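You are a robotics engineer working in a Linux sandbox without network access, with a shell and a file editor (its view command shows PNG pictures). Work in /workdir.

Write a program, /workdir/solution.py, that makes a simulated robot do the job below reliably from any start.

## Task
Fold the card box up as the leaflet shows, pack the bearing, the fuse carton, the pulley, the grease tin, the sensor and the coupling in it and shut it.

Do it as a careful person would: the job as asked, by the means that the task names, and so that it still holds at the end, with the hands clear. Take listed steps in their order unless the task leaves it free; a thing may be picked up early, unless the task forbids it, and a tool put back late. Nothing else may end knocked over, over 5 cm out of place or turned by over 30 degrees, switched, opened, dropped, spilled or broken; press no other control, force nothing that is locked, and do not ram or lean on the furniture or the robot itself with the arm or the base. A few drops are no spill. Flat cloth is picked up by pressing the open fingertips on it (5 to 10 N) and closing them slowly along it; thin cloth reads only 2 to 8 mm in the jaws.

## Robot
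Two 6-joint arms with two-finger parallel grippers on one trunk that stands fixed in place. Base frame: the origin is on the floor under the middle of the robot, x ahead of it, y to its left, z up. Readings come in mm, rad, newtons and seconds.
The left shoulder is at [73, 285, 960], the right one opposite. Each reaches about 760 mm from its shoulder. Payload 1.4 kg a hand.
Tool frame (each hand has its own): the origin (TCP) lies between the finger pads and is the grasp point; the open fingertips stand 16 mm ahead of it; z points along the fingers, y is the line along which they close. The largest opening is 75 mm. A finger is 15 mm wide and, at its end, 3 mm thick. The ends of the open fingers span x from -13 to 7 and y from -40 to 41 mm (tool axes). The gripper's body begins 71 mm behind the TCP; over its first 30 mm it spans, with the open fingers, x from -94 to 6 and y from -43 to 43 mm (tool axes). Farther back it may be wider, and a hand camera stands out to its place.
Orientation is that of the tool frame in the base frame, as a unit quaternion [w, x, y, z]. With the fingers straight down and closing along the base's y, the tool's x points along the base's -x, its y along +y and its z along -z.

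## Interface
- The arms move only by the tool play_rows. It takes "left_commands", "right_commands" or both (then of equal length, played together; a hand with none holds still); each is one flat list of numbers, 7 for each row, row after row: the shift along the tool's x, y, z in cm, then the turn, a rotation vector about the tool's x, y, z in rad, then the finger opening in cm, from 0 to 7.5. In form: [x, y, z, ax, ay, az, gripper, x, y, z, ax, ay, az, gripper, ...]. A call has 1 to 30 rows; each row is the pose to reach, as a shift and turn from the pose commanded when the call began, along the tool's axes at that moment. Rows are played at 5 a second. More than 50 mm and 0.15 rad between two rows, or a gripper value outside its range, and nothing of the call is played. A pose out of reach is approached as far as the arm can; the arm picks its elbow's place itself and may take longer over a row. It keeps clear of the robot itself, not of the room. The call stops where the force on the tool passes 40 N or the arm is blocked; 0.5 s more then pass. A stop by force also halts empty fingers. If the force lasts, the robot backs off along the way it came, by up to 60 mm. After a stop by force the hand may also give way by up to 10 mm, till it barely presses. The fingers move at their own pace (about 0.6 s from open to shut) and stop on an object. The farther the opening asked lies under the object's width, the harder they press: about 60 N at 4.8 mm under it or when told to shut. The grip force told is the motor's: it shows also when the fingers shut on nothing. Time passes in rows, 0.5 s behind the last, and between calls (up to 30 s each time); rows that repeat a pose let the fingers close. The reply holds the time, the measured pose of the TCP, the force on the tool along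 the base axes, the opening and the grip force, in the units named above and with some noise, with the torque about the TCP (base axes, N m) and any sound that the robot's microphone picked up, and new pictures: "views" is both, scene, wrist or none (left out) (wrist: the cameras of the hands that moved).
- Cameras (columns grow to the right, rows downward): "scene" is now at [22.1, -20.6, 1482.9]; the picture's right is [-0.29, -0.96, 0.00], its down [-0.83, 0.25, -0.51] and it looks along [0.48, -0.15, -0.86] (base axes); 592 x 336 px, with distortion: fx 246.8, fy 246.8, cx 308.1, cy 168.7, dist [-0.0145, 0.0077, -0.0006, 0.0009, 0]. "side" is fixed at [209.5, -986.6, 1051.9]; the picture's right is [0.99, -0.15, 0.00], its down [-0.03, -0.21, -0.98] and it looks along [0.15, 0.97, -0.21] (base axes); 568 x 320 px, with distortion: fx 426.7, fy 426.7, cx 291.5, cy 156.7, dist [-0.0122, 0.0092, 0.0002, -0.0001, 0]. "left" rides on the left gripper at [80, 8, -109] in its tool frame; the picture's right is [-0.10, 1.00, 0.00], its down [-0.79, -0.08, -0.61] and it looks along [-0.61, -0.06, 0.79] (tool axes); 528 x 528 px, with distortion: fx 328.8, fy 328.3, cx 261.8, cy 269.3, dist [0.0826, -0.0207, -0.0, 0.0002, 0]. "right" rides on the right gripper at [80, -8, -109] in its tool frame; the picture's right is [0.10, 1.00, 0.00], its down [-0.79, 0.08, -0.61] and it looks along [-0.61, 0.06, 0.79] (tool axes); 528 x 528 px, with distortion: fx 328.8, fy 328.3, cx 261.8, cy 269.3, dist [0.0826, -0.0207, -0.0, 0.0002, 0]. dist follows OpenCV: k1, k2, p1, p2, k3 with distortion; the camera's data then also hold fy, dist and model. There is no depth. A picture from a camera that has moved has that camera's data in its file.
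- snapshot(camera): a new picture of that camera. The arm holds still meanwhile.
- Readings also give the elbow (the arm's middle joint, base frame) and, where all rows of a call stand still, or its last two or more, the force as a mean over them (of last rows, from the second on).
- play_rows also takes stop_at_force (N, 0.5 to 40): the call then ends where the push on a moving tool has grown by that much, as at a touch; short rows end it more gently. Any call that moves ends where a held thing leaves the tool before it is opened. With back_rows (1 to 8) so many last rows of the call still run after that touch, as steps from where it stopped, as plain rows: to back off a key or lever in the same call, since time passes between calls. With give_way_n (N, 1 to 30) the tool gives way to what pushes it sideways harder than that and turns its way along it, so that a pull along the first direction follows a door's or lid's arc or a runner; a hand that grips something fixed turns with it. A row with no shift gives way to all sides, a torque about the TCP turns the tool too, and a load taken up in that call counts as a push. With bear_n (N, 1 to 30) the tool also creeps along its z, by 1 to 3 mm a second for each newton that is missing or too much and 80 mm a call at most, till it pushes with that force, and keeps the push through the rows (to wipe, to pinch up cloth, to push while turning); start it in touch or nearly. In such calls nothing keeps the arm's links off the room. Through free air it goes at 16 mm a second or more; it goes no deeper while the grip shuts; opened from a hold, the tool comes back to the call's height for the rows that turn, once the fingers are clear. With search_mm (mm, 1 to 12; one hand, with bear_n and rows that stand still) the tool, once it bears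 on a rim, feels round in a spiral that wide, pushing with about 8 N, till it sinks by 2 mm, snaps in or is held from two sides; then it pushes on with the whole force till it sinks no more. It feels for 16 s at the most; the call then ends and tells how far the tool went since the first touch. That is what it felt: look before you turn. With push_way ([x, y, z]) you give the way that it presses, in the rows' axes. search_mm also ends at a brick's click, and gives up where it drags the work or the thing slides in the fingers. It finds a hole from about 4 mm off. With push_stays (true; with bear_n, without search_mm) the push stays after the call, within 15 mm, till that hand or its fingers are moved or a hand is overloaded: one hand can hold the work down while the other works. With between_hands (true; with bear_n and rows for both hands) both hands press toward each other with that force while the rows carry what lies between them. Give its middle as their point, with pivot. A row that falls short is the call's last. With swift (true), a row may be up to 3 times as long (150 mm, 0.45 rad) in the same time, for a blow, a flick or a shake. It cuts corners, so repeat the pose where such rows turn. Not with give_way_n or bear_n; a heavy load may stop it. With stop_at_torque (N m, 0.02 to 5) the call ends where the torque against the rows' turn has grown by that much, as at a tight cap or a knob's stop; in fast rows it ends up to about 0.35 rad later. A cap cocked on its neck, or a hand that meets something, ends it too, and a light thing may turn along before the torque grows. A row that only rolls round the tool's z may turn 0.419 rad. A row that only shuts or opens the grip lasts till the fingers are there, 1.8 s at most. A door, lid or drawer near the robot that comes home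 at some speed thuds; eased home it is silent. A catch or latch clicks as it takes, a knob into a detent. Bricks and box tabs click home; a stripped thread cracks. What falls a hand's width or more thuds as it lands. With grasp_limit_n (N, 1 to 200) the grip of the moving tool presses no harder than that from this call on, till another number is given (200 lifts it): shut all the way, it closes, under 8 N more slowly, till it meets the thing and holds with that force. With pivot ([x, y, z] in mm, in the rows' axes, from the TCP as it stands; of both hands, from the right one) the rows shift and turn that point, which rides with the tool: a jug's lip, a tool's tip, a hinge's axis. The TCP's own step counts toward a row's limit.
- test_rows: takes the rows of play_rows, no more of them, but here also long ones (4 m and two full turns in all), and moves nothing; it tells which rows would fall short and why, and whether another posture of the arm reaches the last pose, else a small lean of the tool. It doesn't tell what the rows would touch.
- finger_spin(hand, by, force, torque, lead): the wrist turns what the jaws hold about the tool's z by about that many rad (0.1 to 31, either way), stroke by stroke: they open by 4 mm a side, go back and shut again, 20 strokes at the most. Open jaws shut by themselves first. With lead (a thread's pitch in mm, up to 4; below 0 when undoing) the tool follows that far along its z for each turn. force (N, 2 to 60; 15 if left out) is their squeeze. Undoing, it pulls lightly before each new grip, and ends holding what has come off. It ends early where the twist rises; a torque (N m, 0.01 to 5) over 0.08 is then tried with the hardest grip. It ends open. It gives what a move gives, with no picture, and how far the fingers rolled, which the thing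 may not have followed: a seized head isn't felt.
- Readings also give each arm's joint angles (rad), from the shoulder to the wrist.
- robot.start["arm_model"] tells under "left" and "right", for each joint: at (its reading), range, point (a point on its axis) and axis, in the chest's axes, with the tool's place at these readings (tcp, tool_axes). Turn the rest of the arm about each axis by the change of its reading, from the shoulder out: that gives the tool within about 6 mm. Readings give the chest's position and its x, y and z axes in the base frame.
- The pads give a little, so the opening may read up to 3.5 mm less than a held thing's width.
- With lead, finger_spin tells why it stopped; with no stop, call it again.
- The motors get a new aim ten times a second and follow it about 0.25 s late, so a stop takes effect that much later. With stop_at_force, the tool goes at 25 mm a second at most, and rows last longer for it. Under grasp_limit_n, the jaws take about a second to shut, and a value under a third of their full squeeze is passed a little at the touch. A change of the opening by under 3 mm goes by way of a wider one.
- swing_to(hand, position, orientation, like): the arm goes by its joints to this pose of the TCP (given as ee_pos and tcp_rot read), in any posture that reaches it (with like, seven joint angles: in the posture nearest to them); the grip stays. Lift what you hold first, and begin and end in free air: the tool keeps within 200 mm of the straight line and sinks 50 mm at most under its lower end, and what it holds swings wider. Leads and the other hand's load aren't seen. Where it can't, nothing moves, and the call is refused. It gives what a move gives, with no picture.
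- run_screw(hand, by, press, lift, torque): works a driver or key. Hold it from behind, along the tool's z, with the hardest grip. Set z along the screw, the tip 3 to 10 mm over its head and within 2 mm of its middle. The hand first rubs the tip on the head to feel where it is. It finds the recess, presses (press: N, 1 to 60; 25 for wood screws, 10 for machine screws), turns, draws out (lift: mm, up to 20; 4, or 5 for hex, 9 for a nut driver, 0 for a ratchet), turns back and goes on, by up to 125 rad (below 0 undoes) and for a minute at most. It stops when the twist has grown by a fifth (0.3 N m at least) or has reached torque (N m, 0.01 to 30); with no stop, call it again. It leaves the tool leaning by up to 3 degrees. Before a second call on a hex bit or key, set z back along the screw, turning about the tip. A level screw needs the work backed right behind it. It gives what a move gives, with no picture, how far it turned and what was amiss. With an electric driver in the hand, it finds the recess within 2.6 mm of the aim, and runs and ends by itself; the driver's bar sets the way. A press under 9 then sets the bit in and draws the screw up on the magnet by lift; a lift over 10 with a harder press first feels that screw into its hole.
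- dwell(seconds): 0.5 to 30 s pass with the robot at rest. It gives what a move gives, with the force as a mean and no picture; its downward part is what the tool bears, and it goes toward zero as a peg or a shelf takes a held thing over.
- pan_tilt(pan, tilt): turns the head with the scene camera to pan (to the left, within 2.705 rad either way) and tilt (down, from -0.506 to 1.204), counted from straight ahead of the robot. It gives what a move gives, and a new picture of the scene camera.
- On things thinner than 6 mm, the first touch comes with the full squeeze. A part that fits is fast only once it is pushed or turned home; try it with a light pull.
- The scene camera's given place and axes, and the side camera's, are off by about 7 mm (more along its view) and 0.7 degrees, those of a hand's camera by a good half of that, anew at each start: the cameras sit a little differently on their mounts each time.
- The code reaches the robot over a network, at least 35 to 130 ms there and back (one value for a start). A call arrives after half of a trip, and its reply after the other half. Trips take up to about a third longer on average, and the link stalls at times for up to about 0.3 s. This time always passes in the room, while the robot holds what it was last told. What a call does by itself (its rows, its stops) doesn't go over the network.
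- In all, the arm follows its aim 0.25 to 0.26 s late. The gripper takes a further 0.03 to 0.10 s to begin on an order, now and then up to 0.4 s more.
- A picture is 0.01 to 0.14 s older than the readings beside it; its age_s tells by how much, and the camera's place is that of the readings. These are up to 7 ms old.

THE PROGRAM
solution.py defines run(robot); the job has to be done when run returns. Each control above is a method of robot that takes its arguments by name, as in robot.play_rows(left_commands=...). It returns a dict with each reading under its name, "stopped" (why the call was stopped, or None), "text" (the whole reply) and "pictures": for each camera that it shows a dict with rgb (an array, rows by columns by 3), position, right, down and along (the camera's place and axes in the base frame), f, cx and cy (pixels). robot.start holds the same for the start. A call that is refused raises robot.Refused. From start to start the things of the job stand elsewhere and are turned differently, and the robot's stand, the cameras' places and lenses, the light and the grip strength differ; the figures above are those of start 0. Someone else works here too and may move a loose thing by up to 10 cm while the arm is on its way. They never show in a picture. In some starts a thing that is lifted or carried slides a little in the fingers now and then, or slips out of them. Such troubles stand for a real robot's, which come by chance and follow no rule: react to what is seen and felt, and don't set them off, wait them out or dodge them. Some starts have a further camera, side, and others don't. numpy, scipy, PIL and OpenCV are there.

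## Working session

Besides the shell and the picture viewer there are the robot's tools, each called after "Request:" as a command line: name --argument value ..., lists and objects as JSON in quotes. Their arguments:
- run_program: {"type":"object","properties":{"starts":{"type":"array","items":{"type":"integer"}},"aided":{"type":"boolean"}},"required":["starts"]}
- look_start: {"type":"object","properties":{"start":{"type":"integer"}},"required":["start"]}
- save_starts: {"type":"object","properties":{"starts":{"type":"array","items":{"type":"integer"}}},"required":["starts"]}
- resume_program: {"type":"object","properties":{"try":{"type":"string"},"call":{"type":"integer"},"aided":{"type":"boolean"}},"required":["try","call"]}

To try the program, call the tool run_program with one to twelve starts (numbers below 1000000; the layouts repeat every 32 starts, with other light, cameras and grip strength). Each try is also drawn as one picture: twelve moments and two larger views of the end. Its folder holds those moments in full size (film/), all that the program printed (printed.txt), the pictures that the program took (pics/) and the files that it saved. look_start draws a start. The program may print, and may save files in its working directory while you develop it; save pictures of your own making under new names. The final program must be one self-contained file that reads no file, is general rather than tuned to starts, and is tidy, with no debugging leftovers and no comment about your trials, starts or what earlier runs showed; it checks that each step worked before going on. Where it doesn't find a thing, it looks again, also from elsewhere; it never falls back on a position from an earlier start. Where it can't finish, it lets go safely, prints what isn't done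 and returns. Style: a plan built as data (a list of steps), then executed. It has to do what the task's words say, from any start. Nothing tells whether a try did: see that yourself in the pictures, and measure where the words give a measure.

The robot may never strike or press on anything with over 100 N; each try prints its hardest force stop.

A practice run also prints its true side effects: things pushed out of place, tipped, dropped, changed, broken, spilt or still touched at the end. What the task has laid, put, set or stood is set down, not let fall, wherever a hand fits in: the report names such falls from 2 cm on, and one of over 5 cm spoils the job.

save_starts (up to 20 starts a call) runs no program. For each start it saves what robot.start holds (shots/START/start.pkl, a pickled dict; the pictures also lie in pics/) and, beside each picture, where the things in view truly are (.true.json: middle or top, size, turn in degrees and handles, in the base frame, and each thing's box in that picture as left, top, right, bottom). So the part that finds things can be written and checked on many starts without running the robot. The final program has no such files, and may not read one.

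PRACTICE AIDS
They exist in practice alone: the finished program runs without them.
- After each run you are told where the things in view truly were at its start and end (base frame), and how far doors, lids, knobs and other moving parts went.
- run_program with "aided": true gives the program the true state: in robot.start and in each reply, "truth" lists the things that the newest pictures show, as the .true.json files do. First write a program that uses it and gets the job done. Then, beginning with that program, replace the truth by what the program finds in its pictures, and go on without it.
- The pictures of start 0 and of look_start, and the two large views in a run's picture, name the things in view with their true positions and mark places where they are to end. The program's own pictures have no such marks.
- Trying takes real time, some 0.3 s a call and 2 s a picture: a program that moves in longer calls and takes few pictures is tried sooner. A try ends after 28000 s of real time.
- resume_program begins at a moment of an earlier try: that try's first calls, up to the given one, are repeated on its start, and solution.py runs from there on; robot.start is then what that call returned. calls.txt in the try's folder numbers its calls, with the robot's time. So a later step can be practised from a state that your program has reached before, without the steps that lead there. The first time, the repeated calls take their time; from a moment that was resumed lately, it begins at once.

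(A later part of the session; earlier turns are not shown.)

```bash
cd /workdir && ls && ls src dev && wc -l src/* dev/* && cat /tmp/r.py
```

```text
__pycache__
dev
pics
runs
shots
solution.py
src
start0
dev:
an1.py
an2.py
base0.py
c_see0.py
cal1.py
e_exp.py
fake.py
flat.py
grip.py
last.sh
lib.py
mk.sh
mont.py
ortho0.py
ortho1.py
t_kin.py
tips.py
x_dev.py

src:
a_math.py
b_box.py
c_shape.py
d_move.py
e_cell.py
g_fold.py
  161 src/a_math.py
  109 src/b_box.py
   56 src/c_shape.py
   88 src/d_move.py
  165 src/e_cell.py
  250 src/g_fold.py
   11 dev/an1.py
   13 dev/an2.py
   67 dev/base0.py
  187 dev/c_see0.py
   37 dev/cal1.py
  221 dev/e_exp.py
   27 dev/fake.py
   60 dev/flat.py
   19 dev/grip.py
    2 dev/last.sh
    8 dev/lib.py
    2 dev/mk.sh
   17 dev/mont.py
   20 dev/ortho0.py
   27 dev/ortho1.py
   31 dev/t_kin.py
   14 dev/tips.py
  100 dev/x_dev.py
 1692 total
def run(robot):
    c, f = Dev.resume(robot, '/workdir/runs/026_start30/state_47.pkl')
    c.look('scene'); c.oracle()
    f.push('side_l', 167, 42, (0, -30, 30), ['side_l']); c.oracle(); c.mark('side_l', f)
    name = 'side_r'
    for k in range(2):
        f.pry(name, 49, (0, -30, 30), (22, 44), 11, [name, 'base']); c.oracle()
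        if c.world.angles()[name] > 10: break
    else: return
    f.push(name, 167, 42, (0, -30, 30), [name]); c.oracle(); c.look('right'); c.mark(name, f)
    for name, place in (('ear_fr', 120), ('ear_br', 120), ('ear_fl', -120), ('ear_bl', -120)):
        f.push(name, 163, 44, (place, place * 1.05), [name]); c.oracle(); c.mark(name, f)
    f.let_go(); c.park(*HANDS); c.look('scene'); c.mark('ears', f)
```

```bash
cd /workdir && cat src/a_math.py src/b_box.py src/c_shape.py src/d_move.py
```

```text
from collections import namedtuple
from functools import partial
from itertools import product

import numpy as np
import cv2
from scipy.ndimage import gaussian_filter, gaussian_filter1d, map_coordinates
from scipy.spatial.distance import cdist
from scipy.spatial.transform import Rotation

HANDS = ('left', 'right')
OTHER = {'left': 'right', 'right': 'left'}
EX, EY, EZ = np.eye(3)
TIP = np.array([1.0, 0.0, 16.0])    # middle of the shut fingertips, tool frame (mm)
DOWN = np.diag([-1.0, 1.0, -1.0])   # fingers down, camera toward the robot


class Trouble(Exception):
    """A step did not work and could not be put right."""


def vec(*v):
    """A vector, or an array of vectors where the parts are arrays."""
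    return np.stack(np.broadcast_arrays(*v), -1).astype(float)


def col(a):
    return np.asarray(a, float)[..., None]


def unit(v):
    return v / np.linalg.norm(v, axis=-1, keepdims=True)


def dot(a, b):
    return (a * b).sum(-1)


def apply(R, v):
    return (R @ col(v))[..., 0]


def inv(R):
    return np.swapaxes(R, -1, -2)


def turn(w):
    """Rotation matrix of a rotation vector."""
    return cv2.Rodrigues(np.asarray(w, float))[0]


def rotvec(R):
    return Rotation.from_matrix(R).as_rotvec()


def about(axis, angle):
    """Rotation matrices about one axis (rad)."""
    x, y, z = axis
    K, a = np.array([[0, -z, y], [z, 0, -x], [-y, x, 0]]), col(col(angle))
    return np.eye(3) + np.sin(a) * K + (1 - np.cos(a)) * (K @ K)


def rx(deg):
    return about(EX, np.radians(deg))


def ry(deg):
    return about(EY, np.radians(deg))


def rz(deg):
    return about(EZ, np.radians(deg))


def sin(deg):
    return np.sin(np.radians(deg))


def cos(deg):
    return np.cos(np.radians(deg))


def wrap(a):
    return (a + np.pi) % (2 * np.pi) - np.pi


def grid(*choices):
    """Every combination of the choices, as one flat array for each."""
    return [a.ravel() for a in np.meshgrid(*[np.array(c, float) for c in choices], indexing='ij')]


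def aim(z, x):
    """Tool axes with the fingers along z and the camera side toward x."""
    z, x = np.broadcast_arrays(unit(z), x)
    x = unit(x - z * col(dot(x, z)))
    return np.stack([x, np.cross(z, x), z], -1)


class Kinematics:
    """Closed-form kinematics of one arm, with the link lengths taken from its arm model."""
    JOINTS = [0, 1, 3, 4, 5, 6]

    def __init__(self, start, hand):
        model = start['arm_model'][hand]
        self.side = 1.0 if hand == 'left' else -1.0
        self.limits = np.array(model['range'], float)[self.JOINTS]
        points = np.array(model['point'], float)[self.JOINTS] + start['chest position']
        axes = np.array(model['axis'], float)[self.JOINTS]
        tcp = np.array(model['tcp'], float) + start['chest position']
        R1, R2, R3, R4, _, R = self._frames(np.array(model['at'], float)[self.JOINTS])
        wrist = points[4] + axes[4] * dot(points[5] - points[4], axes[4])
        self.foot = vec(points[0, 0], points[0, 1], points[1, 2])
        self.links = [Q.T @ d * vec(1, 0, 1) for Q, d in (
            (R1, points[1] - self.foot), (R2, points[2] - points[1]), (R3, points[3] - points[2]),
            (R4, wrist - points[3]), (R, tcp - wrist))]

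    def _frames(self, q):
        q1, q2, q3, q4, q5, q6 = np.moveaxis(q, -1, 0)
        R1 = about(EZ, -self.side * q1)
        R2, R3, R4 = R1 @ about(EY, [q2, q2 + q3 - np.pi / 2, q2 + q3 + q4 - np.pi])
        R5 = R4 @ about(EX, self.side * (q5 - np.pi / 2))
        return R1, R2, R3, R4, R5, R5 @ about(EZ, self.side * q6) @ DOWN

    def chain(self, q):
        """TCP, tool axes, and a point and the direction of each joint axis."""
        R1, R2, R3, R4, R5, R = self._frames(q)
        steps = [Q @ link for Q, link in zip((R1, R2, R3, R4, R), self.links)]
        shoulder, elbow, knuckle, wrist, tcp = self.foot + np.cumsum(steps, 0)
        points = [self.foot + 0 * tcp, shoulder, elbow, knuckle, wrist, wrist]
        axes = [-self.side * R1[..., 2], R1[..., 1], R1[..., 1], R1[..., 1], self.side * R4[..., 0], self.side * R5[..., 2]]
        return tcp, R, np.stack(points, -2), np.stack(axes, -2)

    def forward(self, q):
        return self.chain(q)[:2]

    def levers(self, q, point=TIP):
        """How a point of the tool moves with each joint (one row for each)."""
        tcp, R, points, axes = self.chain(q)
        return np.cross(axes, (tcp + R @ point)[..., None, :] - points)

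    def margin(self, q):
        return np.minimum(q - self.limits[:, 0], self.limits[:, 1] - q).min(-1)

    def inverse(self, p, R):
        """Joint angles for a TCP pose, and how far inside their ranges they are (below 0: out of reach)."""
        offset, upper, fore, neck, tool = self.links
        x, y, z = np.moveaxis(p - R @ tool - self.foot, -1, 0)
        heading = np.arctan2(y, x)
        M = about(EZ, -heading) @ R @ DOWN
        pitch = np.arctan2(M[..., 0, 2], M[..., 2, 2])
        lean = -np.arcsin(np.clip(M[..., 1, 2], -1, 1))
        roll = np.arctan2(M[..., 1, 0], M[..., 1, 1])
        d = vec(np.hypot(x, y), 0, z) - offset - about(EY, pitch) @ neck
        a, b, c = np.linalg.norm(upper), np.linalg.norm(fore), np.linalg.norm(d, axis=-1)
        spare = (a + b - c - 4) / 100
        c = np.clip(c, abs(a - b) + 1, a + b - 1e-3)
        slope = lambda v: np.arctan2(v[..., 0], v[..., 2])
        q2 = slope(d) - np.arccos((a * a + c * c - b * b) / (2 * a * c)) - slope(upper)
        q3 = wrap(slope(unit(d) * col(c) - about(EY, q2) @ upper) - slope(fore) - q2) + np.pi / 2
        q = vec(-self.side * heading, q2, q3, wrap(pitch + np.pi - q2 - q3), self.side * lean + np.pi / 2, self.side * roll)
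        return q, np.minimum(spare, self.margin(q))


# ---------------------------------------------------------------------------------------------
# The card box. Box frame: origin on the table under the middle of the base, x to the box's
# right, y toward its lid, z up. Outlines are those of the flat blank (mm, anticlockwise).
# ---------------------------------------------------------------------------------------------
CARD = 3.0
TABLE = 740.0


def mirrored(outline):
    return [(-x, y) for x, y in outline[::-1]]


def symmetric(half):
    return half + mirrored(half)


SIDE = [(91.5, -73), (140.7, -73), (140.7, 73), (91.5, 73)]
FRONT_EAR = [(95, -73), (95, -133), (129, -133), (138.5, -112), (138.5, -73)]
BACK_EAR = [(95.5, 73), (138.5, 73), (138.5, 112), (130, 131), (95.5, 131)]
WING = [(88, 132), (95, 133.5), (105, 139), (118, 158), (128, 178), (128, 247), (88, 264.4)]
# name: (parent, point on the crease, axis that the fold turns about, outline)
PANELS = {
    'base': (None, None, None, symmetric([(91.5, -76.5), (91.5, 76.5)])),
    'side_r': ('base', (91.5, 0), -EY, SIDE),
    'side_l': ('base', (-91.5, 0), EY, mirrored(SIDE)),
    'ear_fr': ('side_r', (0, -73), -EX, FRONT_EAR),
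    'ear_fl': ('side_l', (0, -73), -EX, mirrored(FRONT_EAR)),
    'ear_br': ('side_r', (0, 73), EX, BACK_EAR),
    'ear_bl': ('side_l', (0, 73), EX, mirrored(BACK_EAR)),
    'front': ('base', (0, -76.5), -EX, symmetric([(93, -125.7), (93, -76.5)])),
    'top': ('front', (0, -125.7), -EX, symmetric([(89.5, -132.5), (89.5, -125.7)])),
    'inner': ('top', (0, -132.5), -EX, symmetric([(86.5, -177.7), (89.3, -132.5)])),
    'back': ('base', (0, 76.5), EX, symmetric([(92, 76.5), (92, 125.7)])),
    'lid': ('back', (0, 125.7), EX, symmetric([(88, 125.7), (88, 270)])),
    'wing_r': ('lid', (88, 0), -EY, WING),
    'wing_l': ('lid', (-88, 0), EY, mirrored(WING)),
    'tuck': ('lid', (0, 270), EX, symmetric([(82.5, 270), (71, 312)])),
}
NAMES = list(PANELS)
FOLDS = NAMES[1:]
TABS = [(35, -181), (65, -181)]
SLOT = [(33, -67.3), (69, -67.3), (69, -72.3), (33, -72.3)]


def panel_poses(angles):
    """(R, t) of every panel in the box frame, for fold angles in degrees (0 where not given)."""
    poses = {'base': (np.eye(3), np.zeros(3))}
    for name in FOLDS:
        parent, point, axis, _ = PANELS[name]
        R, t = poses[parent]
        Q, c = turn(axis * np.radians(angles.get(name, 0.0))), vec(*point, CARD / 2)
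        poses[name] = (R @ Q, t + R @ (c - Q @ c))
    return poses


def on_panel(name, angles, x, y, z=CARD / 2):
    """Where the point (x, y, z) of the flat blank lies once it is folded."""
    R, t = panel_poses(angles)[name]
    return R @ vec(x, y, z) + t


def carried_by(fold):
    """The panels that move when this crease is folded."""
    names = [fold]
    for name in FOLDS:
        if PANELS[name][0] in names:
            names.append(name)
    return names


BOUNDS = np.array([[[*np.min(o, 0), 0], [*np.max(o, 0), CARD]] for *_, o in PANELS.values()])


def block_gaps(centres, low, high):
    """Distance of points from a block; below 0 inside it."""
    d = np.maximum(low - centres, centres - high)
    return np.sqrt(np.square(np.maximum(d, 0)).sum(-1)) + np.minimum(d.max(-1), 0)


def card_gap(balls, angles, touching=(), fingers=0):
    """Least distance of spheres (box frame) from the card; the first few may touch the panels named."""
    least = np.full(balls.shape[:-2], np.inf)
    for bounds, (name, (R, t)) in zip(BOUNDS, panel_poses(angles).items()):
        part = balls[..., fingers if name in touching else 0:, :]
        least = np.minimum(least, (block_gaps((part[..., :3] - t) @ R, *bounds) - part[..., 3]).min(-1))
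    return least


class Crease:
    """One crease in the box frame, as the folds before it have placed it."""

    def __init__(self, fold, angles):
        parent, point, axis, outline = PANELS[fold]
        R, t = panel_poses(angles)[parent]
        self.origin, self.axis, self.up = R @ vec(*point, CARD / 2) + t, R @ axis, R[:, 2]
        self.out = np.cross(self.up, self.axis)
        self.along = R @ np.abs(axis)

    def way(self, angle):
        """The direction in which the panel stands from its crease at that angle."""
        return self.out * col(cos(angle)) + self.up * col(sin(angle))

    def at(self, angle, radius, place):
        return self.origin + col(radius) * self.way(angle) + col(place) * self.along

    def angle(self, p):
        return np.degrees(np.arctan2((p - self.origin) @ self.up, (p - self.origin) @ self.out))


# ---------------------------------------------------------------------------------------------
# The robot's shape, as spheres (x, y, z, radius)
# ---------------------------------------------------------------------------------------------
def _finger():
    """One finger, a flat fin; y counts outward from its pad."""
    balls = []
    for height, reach, thick in ((1.5, 3, 3), (7, 10, 4), (14, 17, 5), (22, 26, 6.5), (31, 36, 8.5),
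                                 (42, 48, 12), (54, 70, 16), (67, 86, 22)):
        for x in np.linspace(6.5 - thick / 2, -reach, 2 + int(reach / max(thick, 9))):
            balls.append((x, thick / 2, TIP[2] - height, thick / 2))
    return np.array(balls)


FINGER = _finger()
PALM = np.array([(x, y, -73, 15) for x in (-82, -57, -32, -7) for y in (-31, -10, 10, 31)]
                + [(-44, 0, z, 31) for z in (-100, -125, -150, -175)] + [(-84, 0, -95, 18)]
                + [(x, 0, -109, 9) for x in (0, 20, 40, 60)] + [(84, 0, -113, 22)], float)
PLATE = (vec(-100, -460, 838), vec(172, 460, 895))   # the slab that the arms stand on


def placed(balls, p, R):
    """Spheres moved by one pose, or by each of many."""
    centres = balls[..., :3] @ inv(R) + p[..., None, :]
    return np.concatenate([centres, np.broadcast_to(balls[..., 3:], (*centres.shape[:-1], 1))], -1)


def fingers(width):
    finger = FINGER + [0, width / 2, 0, 0]
    return np.vstack([finger, finger * [1, -1, 1, 1]])


def body(kin, q, width):
    """Spheres of a whole arm: the fingers first, then the rest of the hand, the wrist and the links."""
    p, R, points, axes = kin.chain(q)
    _, shoulder, elbow, knuckle, wrist, _ = np.moveaxis(points, -2, 0)
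    out = kin.side * axes[..., 4, :]
    arm = [(wrist, 38), (wrist + 42 * out, 37), (wrist + 78 * out, 37), (knuckle, 46), (elbow, 62)]
    arm += [(knuckle + (elbow - knuckle) * t, 44) for t in (.15, .3, .45, .6, .8)]
    arm += [(elbow + (shoulder - elbow) * t, 46) for t in (.25, .5, .75, 1)]
    arm = np.stack([vec(*np.moveaxis(centre, -1, 0), radius) for centre, radius in arm], -2)
    return np.concatenate([placed(np.vstack([fingers(width), PALM]), p, R), arm], -2)


def thinned(balls):
    """One flat list of spheres, without those that nearly repeat another."""
    balls = balls.reshape(-1, 4)
    cells = np.round(balls / vec(*[np.maximum(balls[:, 3] / 3, 6)] * 3, 3))
    return balls[np.unique(cells, axis=0, return_index=True)[1]]


def gap(balls, others):
    """Least distance of a set of spheres, or of each of many sets, from a list of others."""
    flat = balls.reshape(-1, 4)
    return ((cdist(flat[:, :3], others[:, :3]) - others[:, 3]).min(1) - flat[:, 3]).reshape(balls.shape[:-1]).min(-1)


# ---------------------------------------------------------------------------------------------
# Moving the arms
# ---------------------------------------------------------------------------------------------
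FRICTION = vec(.004, .013, .008, .009, .009, .009)   # how far each joint trails its command (rad)
STIFFNESS = vec(80, 80, 80, 10, 10, 10) * 1000       # N mm / rad
Way = namedtuple('Way', 'p R grip force folds pace', defaults=(np.zeros(3), {}, 25.))
Way.__doc__ = """A waypoint in the box frame: fingertips, tool axes, opening, force to exert, folds by then, mm a row."""


def pick(way, i):
    """Some of the candidates that a waypoint holds side by side."""
    one = lambda a, rank: a[i] if a.ndim > rank else a
    return way._replace(p=one(way.p, 1), R=one(way.R, 2), force=one(way.force, 1))


class Arm:
    """What one arm was told and where it got to. Poses are those of the fingertips, as they truly lie."""

    def __init__(self, hand, world, reading):
        self.hand, self.world, self.kin = hand, world, world.kin[hand]
        self.read(reading)
        self.told = self.q.copy()       # the commanded joint angles
        self.goal = self.q.copy()       # the joint angles that the command is meant to bring about
        self.lead = np.zeros(6)         # the part of the command that overcomes friction
        self.push = np.zeros(6)         # the part that overcomes a load
        self.grip = self.width

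    def read(self, reading):
        get = lambda name: reading[f'{self.hand}_{name}']
        q = np.array(get('joint angles'), float)[self.kin.JOINTS]
        J = self.kin.levers(q, np.zeros(3))
        self.q = q + J @ np.linalg.solve(J.T @ J + 1e4 * np.eye(3), get('ee_pos') - self.kin.forward(q)[0])
        self.width, self.force = float(get('grip_width')), np.array(get('wrist_force'), float)

    @property
    def slack(self):
        return np.tanh((self.told - self.q) / .004)

    def true(self, q, slack=0.0):
        p, R = self.kin.forward(q + self.world.x[OFFSET[self.hand]] - PLAY * slack)
        return p + R @ TIP, R

    @property
    def pose(self):
        return self.true(self.q, self.slack)

    @property
    def aimed(self):
        return self.true(self.goal, self.lead / FRICTION)

    def joints(self, p, R):
        """Motor angles that put the fingertips at a pose, and their margin to the joints' ends."""
        q, margin = self.kin.inverse(p - R @ TIP, R)
        motor = q - self.world.x[OFFSET[self.hand]]
        return motor, np.minimum(margin + .05, self.kin.margin(motor))

    def bend(self, q, force):
        """How far the joints give when the fingertips exert a force."""
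        return apply(self.kin.levers(q), force) / STIFFNESS

    def body(self, q=None, grip=None):
        return body(self.kin, (self.goal if q is None else q) + self.world.x[OFFSET[self.hand]], self.grip if grip is None else grip)

    def command(self, goal, push):
        """The joint command for the next goal, each joint led by its friction."""
        self.lead = np.clip(self.lead + 12 * (goal + PLAY * self.lead / FRICTION - self.goal), -FRICTION, FRICTION)
        self.goal, self.push = goal + PLAY * self.lead / FRICTION, push
        return np.clip(self.goal + self.lead + push, self.kin.limits[:, 0] + .01, self.kin.limits[:, 1] - .01)

    def rows_needed(self, a, b, shift, angle):
        (p0, R0), (p1, R1) = self.kin.forward(a), self.kin.forward(b)
        return int(max(1, np.ceil(np.linalg.norm(p1 - p0) / shift), np.ceil(np.linalg.norm(rotvec(R0.T @ R1)) / angle)))

    def rows(self, commands):
        """Rows for play_rows from joint commands, each with the opening as its seventh number."""
        p0, R0 = self.kin.forward(self.told)
        out = []
        for command in commands:
            p, R = self.kin.forward(command[:6])
            out += [*(R0.T @ (p - p0) / 10), *rotvec(R0.T @ R), np.clip(command[6] / 10, 0, 7.5)]
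        self.told = commands[-1][:6]
        return [float(v) for v in out]

    def relax(self):
        """Take the measured pose for the commanded one."""
        self.told, self.goal, self.lead, self.push = self.q.copy(), self.q.copy(), np.zeros(6), np.zeros(6)
```

```bash
cd /workdir && cat src/e_cell.py src/g_fold.py
```

```text
class Cell:
    """The robot at its table: calls, motions, and what is clear of what."""

    def __init__(self, robot):
        self.robot, self.reply = robot, robot.start
        self.world = World({hand: Kinematics(robot.start, hand) for hand in HANDS})
        self.arms = {hand: Arm(hand, self.world, robot.start) for hand in HANDS}
        self.obstacles = np.array([[0, 0, -1e4, 1.]])   # spheres over the tray and the leaflet
        self.heard = ''

    def call(self, name, **arguments):
        self.reply = getattr(self.robot, name)(**arguments)
        if 'time_s' in self.reply:
            for arm in self.arms.values():
                arm.read(self.reply)
        self.heard += ' '.join(line for line in self.reply['text'].splitlines() if 'sound' in line)
        return self.reply

    def to_base(self, p, R):
        Rb, tb = self.world.box()
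        return p @ Rb.T + tb, Rb @ R

    def to_box(self, p, R):
        Rb, tb = self.world.box()
        return (p - tb) @ Rb, Rb.T @ R

    def at(self, hand):
        return self.to_box(*self.arms[hand].pose)

    def here(self, hand):
        """The waypoint that a hand was last sent to."""
        return Way(*self.to_box(*self.arms[hand].aimed), self.arms[hand].grip)

    def play(self, tracks, swift=False, **options):
        """Play, for each hand, a list of (joint goal, joint push, opening); all lists equally long."""
        last = {hand: np.r_[self.arms[hand].told, self.arms[hand].grip] for hand in tracks}
        rows = {hand: [] for hand in tracks}
        limits = (125, .39) if swift else (42, .13)
        for row in zip(*tracks.values()):
            new = {hand: np.r_[self.arms[hand].command(goal, push), grip] for hand, (goal, push, grip) in zip(tracks, row)}
            n = max(self.arms[hand].rows_needed(last[hand][:6], new[hand][:6], *limits) for hand in tracks)
            for hand in tracks:
                rows[hand] += list(np.linspace(last[hand], new[hand], n + 1)[1:])
                self.arms[hand].grip = new[hand][6]
            last = new
        if swift:
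            options['swift'] = True
        for i in range(0, len(rows[hand]), 30):
            reply = self.call('play_rows', **options,
                              **{f'{hand}_commands': self.arms[hand].rows(rows[hand][i:i + 30]) for hand in tracks})
            if reply['stopped'] or 'out of reach' in reply['text']:
                for hand in tracks:
                    self.arms[hand].relax()
                raise Trouble(reply['stopped'] or 'a pose was out of reach')

    def move(self, ways, **options):
        """Lead the fingertips in straight lines through waypoints, given for each hand."""
        tracks = {hand: [] for hand in ways}
        last = {hand: (*self.arms[hand].aimed, self.arms[hand].push, self.arms[hand].grip) for hand in ways}
        for row in zip(*ways.values()):
            new, n = {}, 1
            for hand, way in zip(ways, row):
                arm, (p0, R0, push0, grip0) = self.arms[hand], last[hand]
                p, R = self.to_base(way.p, way.R)
                push = arm.bend(arm.joints(p, R)[0], self.world.box()[0] @ way.force)
                new[hand] = p, R, push, way.grip
                n = max(n, np.linalg.norm(p - p0) / way.pace, np.linalg.norm(rotvec(R0.T @ R)) / .11,
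                        np.abs(push - push0).max() / .07, abs(way.grip - grip0) / 25)
            for t, hand in product(np.linspace(0, 1, int(np.ceil(n)) + 1)[1:], ways):
                (p0, R0, push0, grip0), (p, R, push, grip) = last[hand], new[hand]
                q, margin = self.arms[hand].joints(p0 + t * (p - p0), R0 @ turn(t * rotvec(R0.T @ R)))
                if margin < 0:
                    raise Trouble(f'the {hand} hand cannot reach')
                tracks[hand].append((q, push0 + t * (push - push0), grip0 + t * (grip - grip0)))
            last = new
        self.play(tracks, **options)

    def room(self, balls):
        """Clearance of an arm's spheres from the table, the robot's slab, the tray and the leaflet."""
        upper, moving = balls[..., 2 * len(FINGER):-4, :], balls[..., :-4, :]
        return np.min([(upper[..., 2] - upper[..., 3]).min(-1) - TABLE, gap(balls, self.obstacles),
                       (block_gaps(moving[..., :3], *PLATE) - moving[..., 3]).min(-1)], 0)

    def card_room(self, balls, folds={}, touching=()):
        """Clearance of an arm's spheres from the card; the fingers may touch the panels named."""
        Rb, tb = self.world.box()
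        return card_gap(placed(balls[..., :-4, :], -tb @ Rb, Rb.T), {**self.world.angles(), **folds}, touching, 2 * len(FINGER))

    def solve(self, hand, ways):
        """Joint goals and pushes for each waypoint of many candidates, and the strain on the arm (inf: no go)."""
        arm, Rb = self.arms[hand], self.world.box()[0]
        p, R, force = (np.array(np.broadcast_arrays(*part)) for part in zip(*[
            (*self.to_base(way.p, way.R + 0 * col(way.p)), way.force @ Rb.T + 0 * way.p) for way in ways]))
        q, margin = arm.joints(p, R)
        push = arm.bend(q, force)
        margin = np.minimum(margin, arm.kin.inverse(*arm.kin.forward(q + push))[1] + .04).min(0)
        bent = np.abs(push).max((0, -1))
        return q, push, np.where((margin > .06) & (bent < .32), np.maximum(.06 / np.abs(margin), bent / .2), np.inf)

    def clear(self, hand, ways, q, touching, margin=3.):
        """Which of many candidates keep clear of the room and the card at every waypoint."""
        alive = np.arange(q.shape[1])
        for i in np.argsort(np.arange(len(ways)) % 4, kind='stable'):
            balls = self.arms[hand].body(q[i, alive], ways[i].grip)
            alive = alive[(self.room(balls) > 8) & (self.card_room(balls, ways[i].folds, touching) > margin)]
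            if not len(alive):
                break
        return np.isin(np.arange(q.shape[1]), alive)

    def route(self, hand, target, grip):
        """Joint angles that lead an arm through free air to the target ones."""
        arm, other = self.arms[hand], self.arms[OTHER[hand]].body()

        def clearance(q):
            balls = arm.body(q, max(grip, arm.grip))
            low = (balls[..., :-4, 2] - balls[..., :-4, 3]).min(-1) - TABLE
            return np.min([self.room(balls), self.card_room(balls), gap(balls, other) - 5, low], 0)

        def lifted(q, height, back):
            p, R = arm.true(q)
            p = vec(*p[:2], max(p[2], TABLE + height)) + back * unit((arm.kin.foot - p) * [1, 1, 0] + 300 * arm.kin.side * EY)
            for tilt in range(0, 60, 10):
                q, margin = arm.joints(p, turn(np.radians(tilt) * unit(np.cross(p - arm.kin.foot, EZ))) @ R)
                if margin > .05:
                    break
            return np.clip(q, arm.kin.limits[:, 0] + .05, arm.kin.limits[:, 1] - .05)

        ends = min(clearance(arm.goal), 14) - 2, min(clearance(target), 14) - 2
        detours = [[]] + [[lifted(q, height, back) for q in (arm.goal, target)][part]
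                          for back in (0, 80) for height in (90, 160, 260) for part in (slice(1, 2), slice(0, 1), slice(0, 2))]
        detours += [[lifted(arm.goal, height, 0), self.parked(hand), lifted(target, height, 0)] for height in (120, 260)]
        for detour in detours:
            stops, track = [arm.goal, *detour, target], []
            for a, b in zip(stops, stops[1:]):
                track += list(np.linspace(a, b, max(arm.rows_needed(a, b, 18, .1), int(np.abs(b - a).max() / .1)) + 1)[1:])
            ramp = 2 * np.arange(len(track))
            if (clearance(np.array(track)) > np.minimum(12, np.minimum(ends[0] + ramp, ends[1] + ramp[::-1]))).all():
                return track
        raise Trouble(f'no free way for the {hand} hand')

    def travel(self, hand, target, grip):
        """Go through free air, quickly but with a soft start and stop."""
        arm = self.arms[hand]
        track = np.array([arm.goal, *self.route(hand, target, grip)])
        t = np.linspace(0, 1, int(np.ceil(len(track) / 2.4)) + 2)[1:]
        places = (t - .12 * np.sin(2 * np.pi * t)) * (len(track) - 1)
        goals = np.array([np.interp(places, np.arange(len(track)), joint) for joint in track.T]).T
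        self.play({hand: [(q, np.zeros(6), grip) for q in goals]}, swift=True)

    def joints(self, hand, way):
        return self.arms[hand].joints(*self.to_base(way.p, way.R))[0]

    def reach(self, hand, way):
        self.travel(hand, self.joints(hand, way), way.grip)

    def parked(self, hand):
        side = self.arms[hand].kin.side
        return self.arms[hand].joints(vec(250, 440 * side, 990), rz(35 * side) @ DOWN)[0]

    def park(self, *hands):
        for hand in hands:
            if np.abs(self.arms[hand].goal - self.parked(hand)).max() > .05:
                self.travel(hand, self.parked(hand), self.arms[hand].grip)


# ---------------------------------------------------------------------------------------------
# Folding. Every fold is one hand's stroke while the other hand holds the base down. A stroke is
# laid out for many tool orientations side by side, and the best one that the arms can make is taken.
# ---------------------------------------------------------------------------------------------
FLEX = .55          # mm that the fingertips give for each newton, unseen by the motors
MOMENT = 1.2        # N mm that it takes to fold a crease, for each mm of its length
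CREASE_LENGTH = {'side': 146, 'ear': 43, 'front': 186, 'top': 179, 'inner': 179, 'back': 184, 'lid': 176, 'wing': 132, 'tuck': 165}
NO_FORCE = np.zeros(3)
FINGER_ENDS = fingers(0)[fingers(0)[:, 2] > 12] - [*TIP, 0]


def moment(fold):
    return MOMENT * CREASE_LENGTH[fold.split('_')[0]]


def rest(peak):
    """The angle to which a crease springs back once it has been folded this far."""
    return max(0, .55 * (peak - 11))


def leaning(toward, lean, camera):
    """Tool axes with the wrist leaning that many degrees toward a level direction."""
    return aim(-(unit(toward) * col(sin(lean)) + EZ * col(cos(lean))), camera)


def finger_balls(p, R, grip):
    return placed(fingers(grip) - [*TIP, 0], p, R)


def extent(R, direction):
    """How far the shut fingertips reach from their middle in a direction."""
    return (apply(inv(R), direction) @ FINGER_ENDS[:, :3].T + FINGER_ENDS[:, 3]).max(-1)


def overlap(balls, panel, angles):
    """How far spheres that lie over a panel reach past its outer face."""
    R, t = panel_poses(angles)[panel]
    local, radius, (low, high) = (balls[..., :3] - t) @ R, balls[..., 3:], BOUNDS[NAMES.index(panel)]
    over = ((local[..., :2] > low[:2] - radius / 2) & (local[..., :2] < high[:2] + radius / 2)).all(-1)
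    return np.where(over, local[..., 2] + radius[..., 0], -50).max(-1)


class Folder:
    def __init__(self, cell):
        self.cell, self.world = cell, cell.world
        self.holder, self.holding = None, None      # the hand that holds the base, and its waypoint
        self.hand, self.choice = None, None         # the hand that works, and which candidate it follows

    def holds(self, hand, weight, ways):
        """The ways in which a hand can press the base down during a stroke, best first."""
        cell, arm = self.cell, self.cell.arms[hand]
        Rb, tb = self.world.box()
        outward = (tb - arm.kin.foot) @ Rb
        x, y, tilt, lean, roll = grid((-54, -36, -18, 0, 18, 36, 54), (-44, -22, 0, 22, 44), (-10, 0, 12, 24, 34),
                                      (-26, -14, 0, 14, 26), (-90, -45, 0, 45, 90))
        R = about(EZ, np.arctan2(outward[1], outward[0])) @ ry(-tilt) @ rx(lean) @ rz(roll) @ DOWN
        p, cost = vec(x, y, CARD + extent(R, -EZ)), np.hypot(x, y) / 250 + abs(tilt - 6) / 50 + abs(lean) / 50 + abs(roll) / 400
        if hand == self.holder:
            p[0], R[0], cost[0] = self.holding.p, self.holding.R, -.3
        hold = Way(p, R, 0., -weight * EZ)
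        q, push, strain = cell.solve(hand, [hold, self.braced(hold, max(ways, key=lambda way: np.hypot(*way.force[:2])))])
        good = np.flatnonzero(np.isfinite(strain) & self.steady(hold, ways))
        good = good[np.argsort(cost[good])]
        balls = arm.body(q[0, good], 0)
        keep = cell.room(balls) > 8
        for way in ways[::-4]:
            keep[keep] = cell.card_room(balls[keep], way.folds, ['base']) > 9
        good = good[keep]
        return cost[good], pick(hold, good), balls[keep], q[0, good] + push[1, good]

    @staticmethod
    def steady(hold, ways):
        """Whether the base stays flat on the table under the held and the working force."""
        centres = [(-hold.force[2] * hold.p[..., :2] - way.force[2] * way.p[:2] + way.force[:2] * way.p[2])
                   / (-hold.force[2] - way.force[2]) for way in ways]
        return (np.abs(centres) < (82, 68)).all((0, -1))

    @staticmethod
    def braced(hold, way):
        """The hold, leaning against the working hand's push."""
        return hold._replace(force=hold.force - .65 * way.force * [1, 1, 0])

    def workable(self, hand, cost, ways, touching):
        """The best few candidates of a stroke that this hand can make."""
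        q, push, strain = self.cell.solve(hand, ways)
        cost = cost + strain + .3 * (hand == self.holder)
        order, found = np.argsort(cost)[:np.isfinite(cost).sum()], []
        while len(order) and len(found) < 30:
            some, order = order[:60], order[60:]
            found += list(some[self.cell.clear(hand, ways, q[:, some], touching)])
        return [(cost[i], hand, i, q[:, i], push[:, i]) for i in found]

    def choose(self, cost, ways, touching, weight, what):
        """The best hand and candidate for a stroke, with a hold for the other hand (none for a weight of 0)."""
        arms, holds, best = self.cell.arms, {}, (np.inf,)
        options = sorted((option for hand in HANDS for option in self.workable(hand, cost, ways, touching)), key=lambda o: o[0])
        if options and not weight:
            return *options[0][1:3], None
        for price, hand, i, q, push in options:
            other, these = OTHER[hand], [pick(way, i) for way in ways]
            if price - .3 > best[0]:
                break
            if other not in holds:
                holds[other] = self.holds(other, weight, these)
            prices, hold, balls, told = holds[other]
            swept = thinned(np.array([arms[hand].body(a, way.grip) for a, way in zip(q, these)]))
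            commanded = thinned(np.array([body(arms[hand].kin, a, way.grip) for a, way in zip(q + push, these)]))
            left = np.flatnonzero(self.steady(hold, these))
            while len(left) and price + prices[left[0]] < best[0]:
                some, left = left[:50], left[50:]
                some = some[gap(balls[some, -40:], swept) > 12]
                room = gap(balls[some], swept)
                some, room = some[room > 12], room[room > 12]
                total = price + prices[some] + np.maximum(30 - room, 0) / 30
                total[gap(body(arms[other].kin, told[some], 0), commanded) < 9] = np.inf
                if len(some) and total.min() < best[0]:
                    best = total.min(), hand, i, pick(hold, some[total.argmin()])
        if best[0] == np.inf:
            raise Trouble(f'no way to {what} from here')
        return best[1:]

    def hold(self, hand, way):
        """Press the base down with one hand's shut fingers."""
        cell = self.cell
        if hand == self.holder and np.allclose(way.p, self.holding.p) and np.allclose(way.R, self.holding.R):
            if way.force[2] != self.holding.force[2]:
                cell.move({hand: [way]})
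        else:
            self.let_go()
            above = way._replace(p=way.p + 25 * EZ, force=NO_FORCE)
            if gap(cell.arms[OTHER[hand]].body(), cell.arms[hand].body(cell.joints(hand, way), 0)) < 50:
                cell.park(OTHER[hand])
            cell.reach(hand, above)
            cell.move({hand: [above._replace(p=way.p + 5 * EZ, pace=10), above._replace(p=way.p, pace=3), way._replace(force=-2 * EZ), way]})
        self.holder, self.holding = hand, way

    def let_go(self):
        if self.holder:
            hand, way, self.holder = self.holder, self.holding._replace(force=NO_FORCE), None
            self.cell.move({hand: [way, way._replace(p=way.p + 4 * EZ, force=EZ), way._replace(p=way.p + 30 * EZ, pace=13)]})

    def begin(self, cost, ways, touching, weight, what):
        """Choose among the candidates, take the hold, and bring the working hand to the first waypoint."""
        self.hand, self.choice, hold = self.choose(cost, ways, touching, weight, what)
        if hold:
            self.hold(OTHER[self.hand], hold)
        else:
            self.let_go()
            self.cell.park(OTHER[self.hand])
        self.cell.reach(self.hand, pick(ways[0], self.choice))

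    def work(self, *ways):
        plan = {self.hand: [pick(way, self.choice) for way in ways]}
        if self.holder:
            plan[self.holder] = [self.braced(self.holding, way) for way in plan[self.hand]]
        self.cell.move(plan)

    def error(self, way):
        """How far the working fingertips are from a waypoint."""
        return self.cell.at(self.hand)[0] - pick(way, self.choice).p

    def pry(self, fold, radius, places, ends, squeeze, touching):
        """Lift a panel that lies flat: a finger's pad presses on its free edge and takes it up by friction.

        A first small lift leaves a gap under the edge, so that the next one has a surer hold."""
        crease, opening = Crease(fold, self.world.angles()), 42.
        place, flip, tilt = grid(places, (1, -1), (0, -10, 10, -20, 20, -30, 30))
        R = leaning(crease.out, 6, col(flip) * crease.along) @ ry(tilt)
        shift = R[..., 1] * col(-np.sign(R[..., 1] @ crease.out) * opening / 2) + EZ * col(5 * abs(sin(tilt)) - CARD / 2)

        def way(angle, beyond, height, force, pace=8.):
            return Way(crease.at(angle, radius + beyond, place) + shift + height * EZ, R, opening, force, {fold: angle}, pace)

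        def lift(end):
            return [way(0, 0, 0, -2 * EZ - squeeze * crease.out)] + [
                way(angle, 0, 0, min(.3 + angle / 5, 2) * EZ - squeeze * min(1, 1.6 - angle / 48) * crease.out)
                for angle in end * np.linspace(0, 1, 4 + int(end / 5)) ** 1.25]

        def leave(end):
            return [way(end * .8, 0, 0, -3 * crease.out), way(rest(end), 0, 0, NO_FORCE), way(rest(end), 11, 4, NO_FORCE, 12)]

        down = [way(0, 8, 5, NO_FORCE, 12), way(0, 8, 0, NO_FORCE, 2), way(0, 8, 0, -1.5 * EZ), way(0, 8, 0, -4 * EZ)]
        engage = [way(0, 0, 0, -4 * EZ - push * crease.out, 4) for push in (2, squeeze, squeeze)]
        above = way(0, 12, 30, NO_FORCE, 15)
        self.begin(abs(tilt) / 30 + abs(place - places[0]) / 100, [above, *down, *engage, *lift(ends[-1]), *leave(ends[-1])],
                   touching, 20, f'lift the {fold}')
        for end in ends:
            for ways in down, engage + lift(end):
                self.work(*ways)
                self.note('pry', ways[-1])
            if self.error(ways[-1]) @ crease.out < -20:
                self.work(ways[-1]._replace(p=ways[-1].p + 15 * EZ), above._replace(p=ways[-1].p + 15 * EZ), above)
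            else:
                self.work(*leave(end))
            self.note('left', ways[-1])

    def reached(self, fold, force):
        """The angle to which the working fingers, as they stand and bend, have pushed a panel."""
        (p, R), angles = self.cell.at(self.hand), self.world.angles()
        angle = (Crease(fold, angles).angle(p) + 90) % 360 - 90
        for _ in range(8):
            angle += overlap(finger_balls(p - FLEX * force, R, self.cell.arms[self.hand].grip), fold, {**angles, fold: angle})
        return angle

    def push(self, fold, end, radius, places, touching, rounds=4):
        """Push a panel round its crease from behind with the shut fingertips."""
        angles = self.world.angles()
        crease, start = Crease(fold, angles), angles[fold]
        level = abs(crease.axis[2]) < .5
        behind = unit((crease.out if level else -crease.way(.5 * (start + end) + 90)) * [1, 1, 0])
        first = max(start - 14, 6) if level else start - 14
        leans, swings = ((25, 35, 45), (-55, -30, 0, 30, 55)) if level else ((4, 14, 28), range(-135, 181, 45))
        place, lean, swing, roll = grid(places, leans, swings, range(0, 360, 45))
        R = leaning(rz(swing) @ behind, lean, rz(roll) @ behind)

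        def way(angle, share, pace=9.):
            ahead = crease.way(angle + 90)
            p = crease.at(angle, radius, place) - ahead * col(CARD / 2 + extent(R, ahead))
            if not level or angle > 70:
                p -= ahead * col(np.maximum(0, overlap(finger_balls(p, R, 0), fold, {**angles, fold: angle})))
            p[:, 2] = np.maximum(p[:, 2], 4 + extent(R, -EZ))
            return Way(p, R, 0., ahead * share * moment(fold) / radius, {fold: max(angle, start)}, pace)

        arc = [way(a, np.clip((a - start + 5) / 20, 0, 1), 12) for a in np.linspace(first, end - 7, 2 + int((end - first) / 16))]
        entry = arc[0]._replace(p=arc[0].p + (crease.out * 28 if level else -crease.way(first + 90) * 6), force=NO_FORCE, pace=15)
        settled = max(rest(end), start)
        leave = [way(a, share, 20)._replace(folds={fold: max(a, settled)})
                 for a, share in zip(np.linspace(end, settled - 14, 5)[1:], (.6, .3, 0, 0))]
        leave.append(leave[-1]._replace(p=leave[-1].p + 40 * EZ + 10 * behind))
        shank = (crease.at(end, radius, place) - way(end, 1).p) @ crease.way(end + 90) - extent(R, crease.way(end + 90))
        cost = abs(place - places[0]) / 100 + .3 * (roll % 180 != 90) + shank / 8 \
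            + (abs(lean - 35) / 40 + abs(swing) / 80 if level else abs(lean - 8) / 40)
        self.begin(cost, [entry._replace(p=entry.p + 40 * EZ), entry, *arc, way(end, 1), *leave], touching,
                   20 if level else 12, f'fold the {fold}')
        self.work(entry, *arc)
        aimed = end - 7
        for _ in range(rounds):
            short = end - self.reached(fold, arc[-1].force)
            self.note(f'short {short:.1f}', way(aimed, 1))
            if short < 1.5:
                break
            aimed += min(short, 12)
            self.work(way(aimed, 1))
        self.note(f'reached {self.reached(fold, arc[-1].force):.1f}', way(aimed, 1))
        self.work(*leave)

    def note(self, *what):
        pass
```

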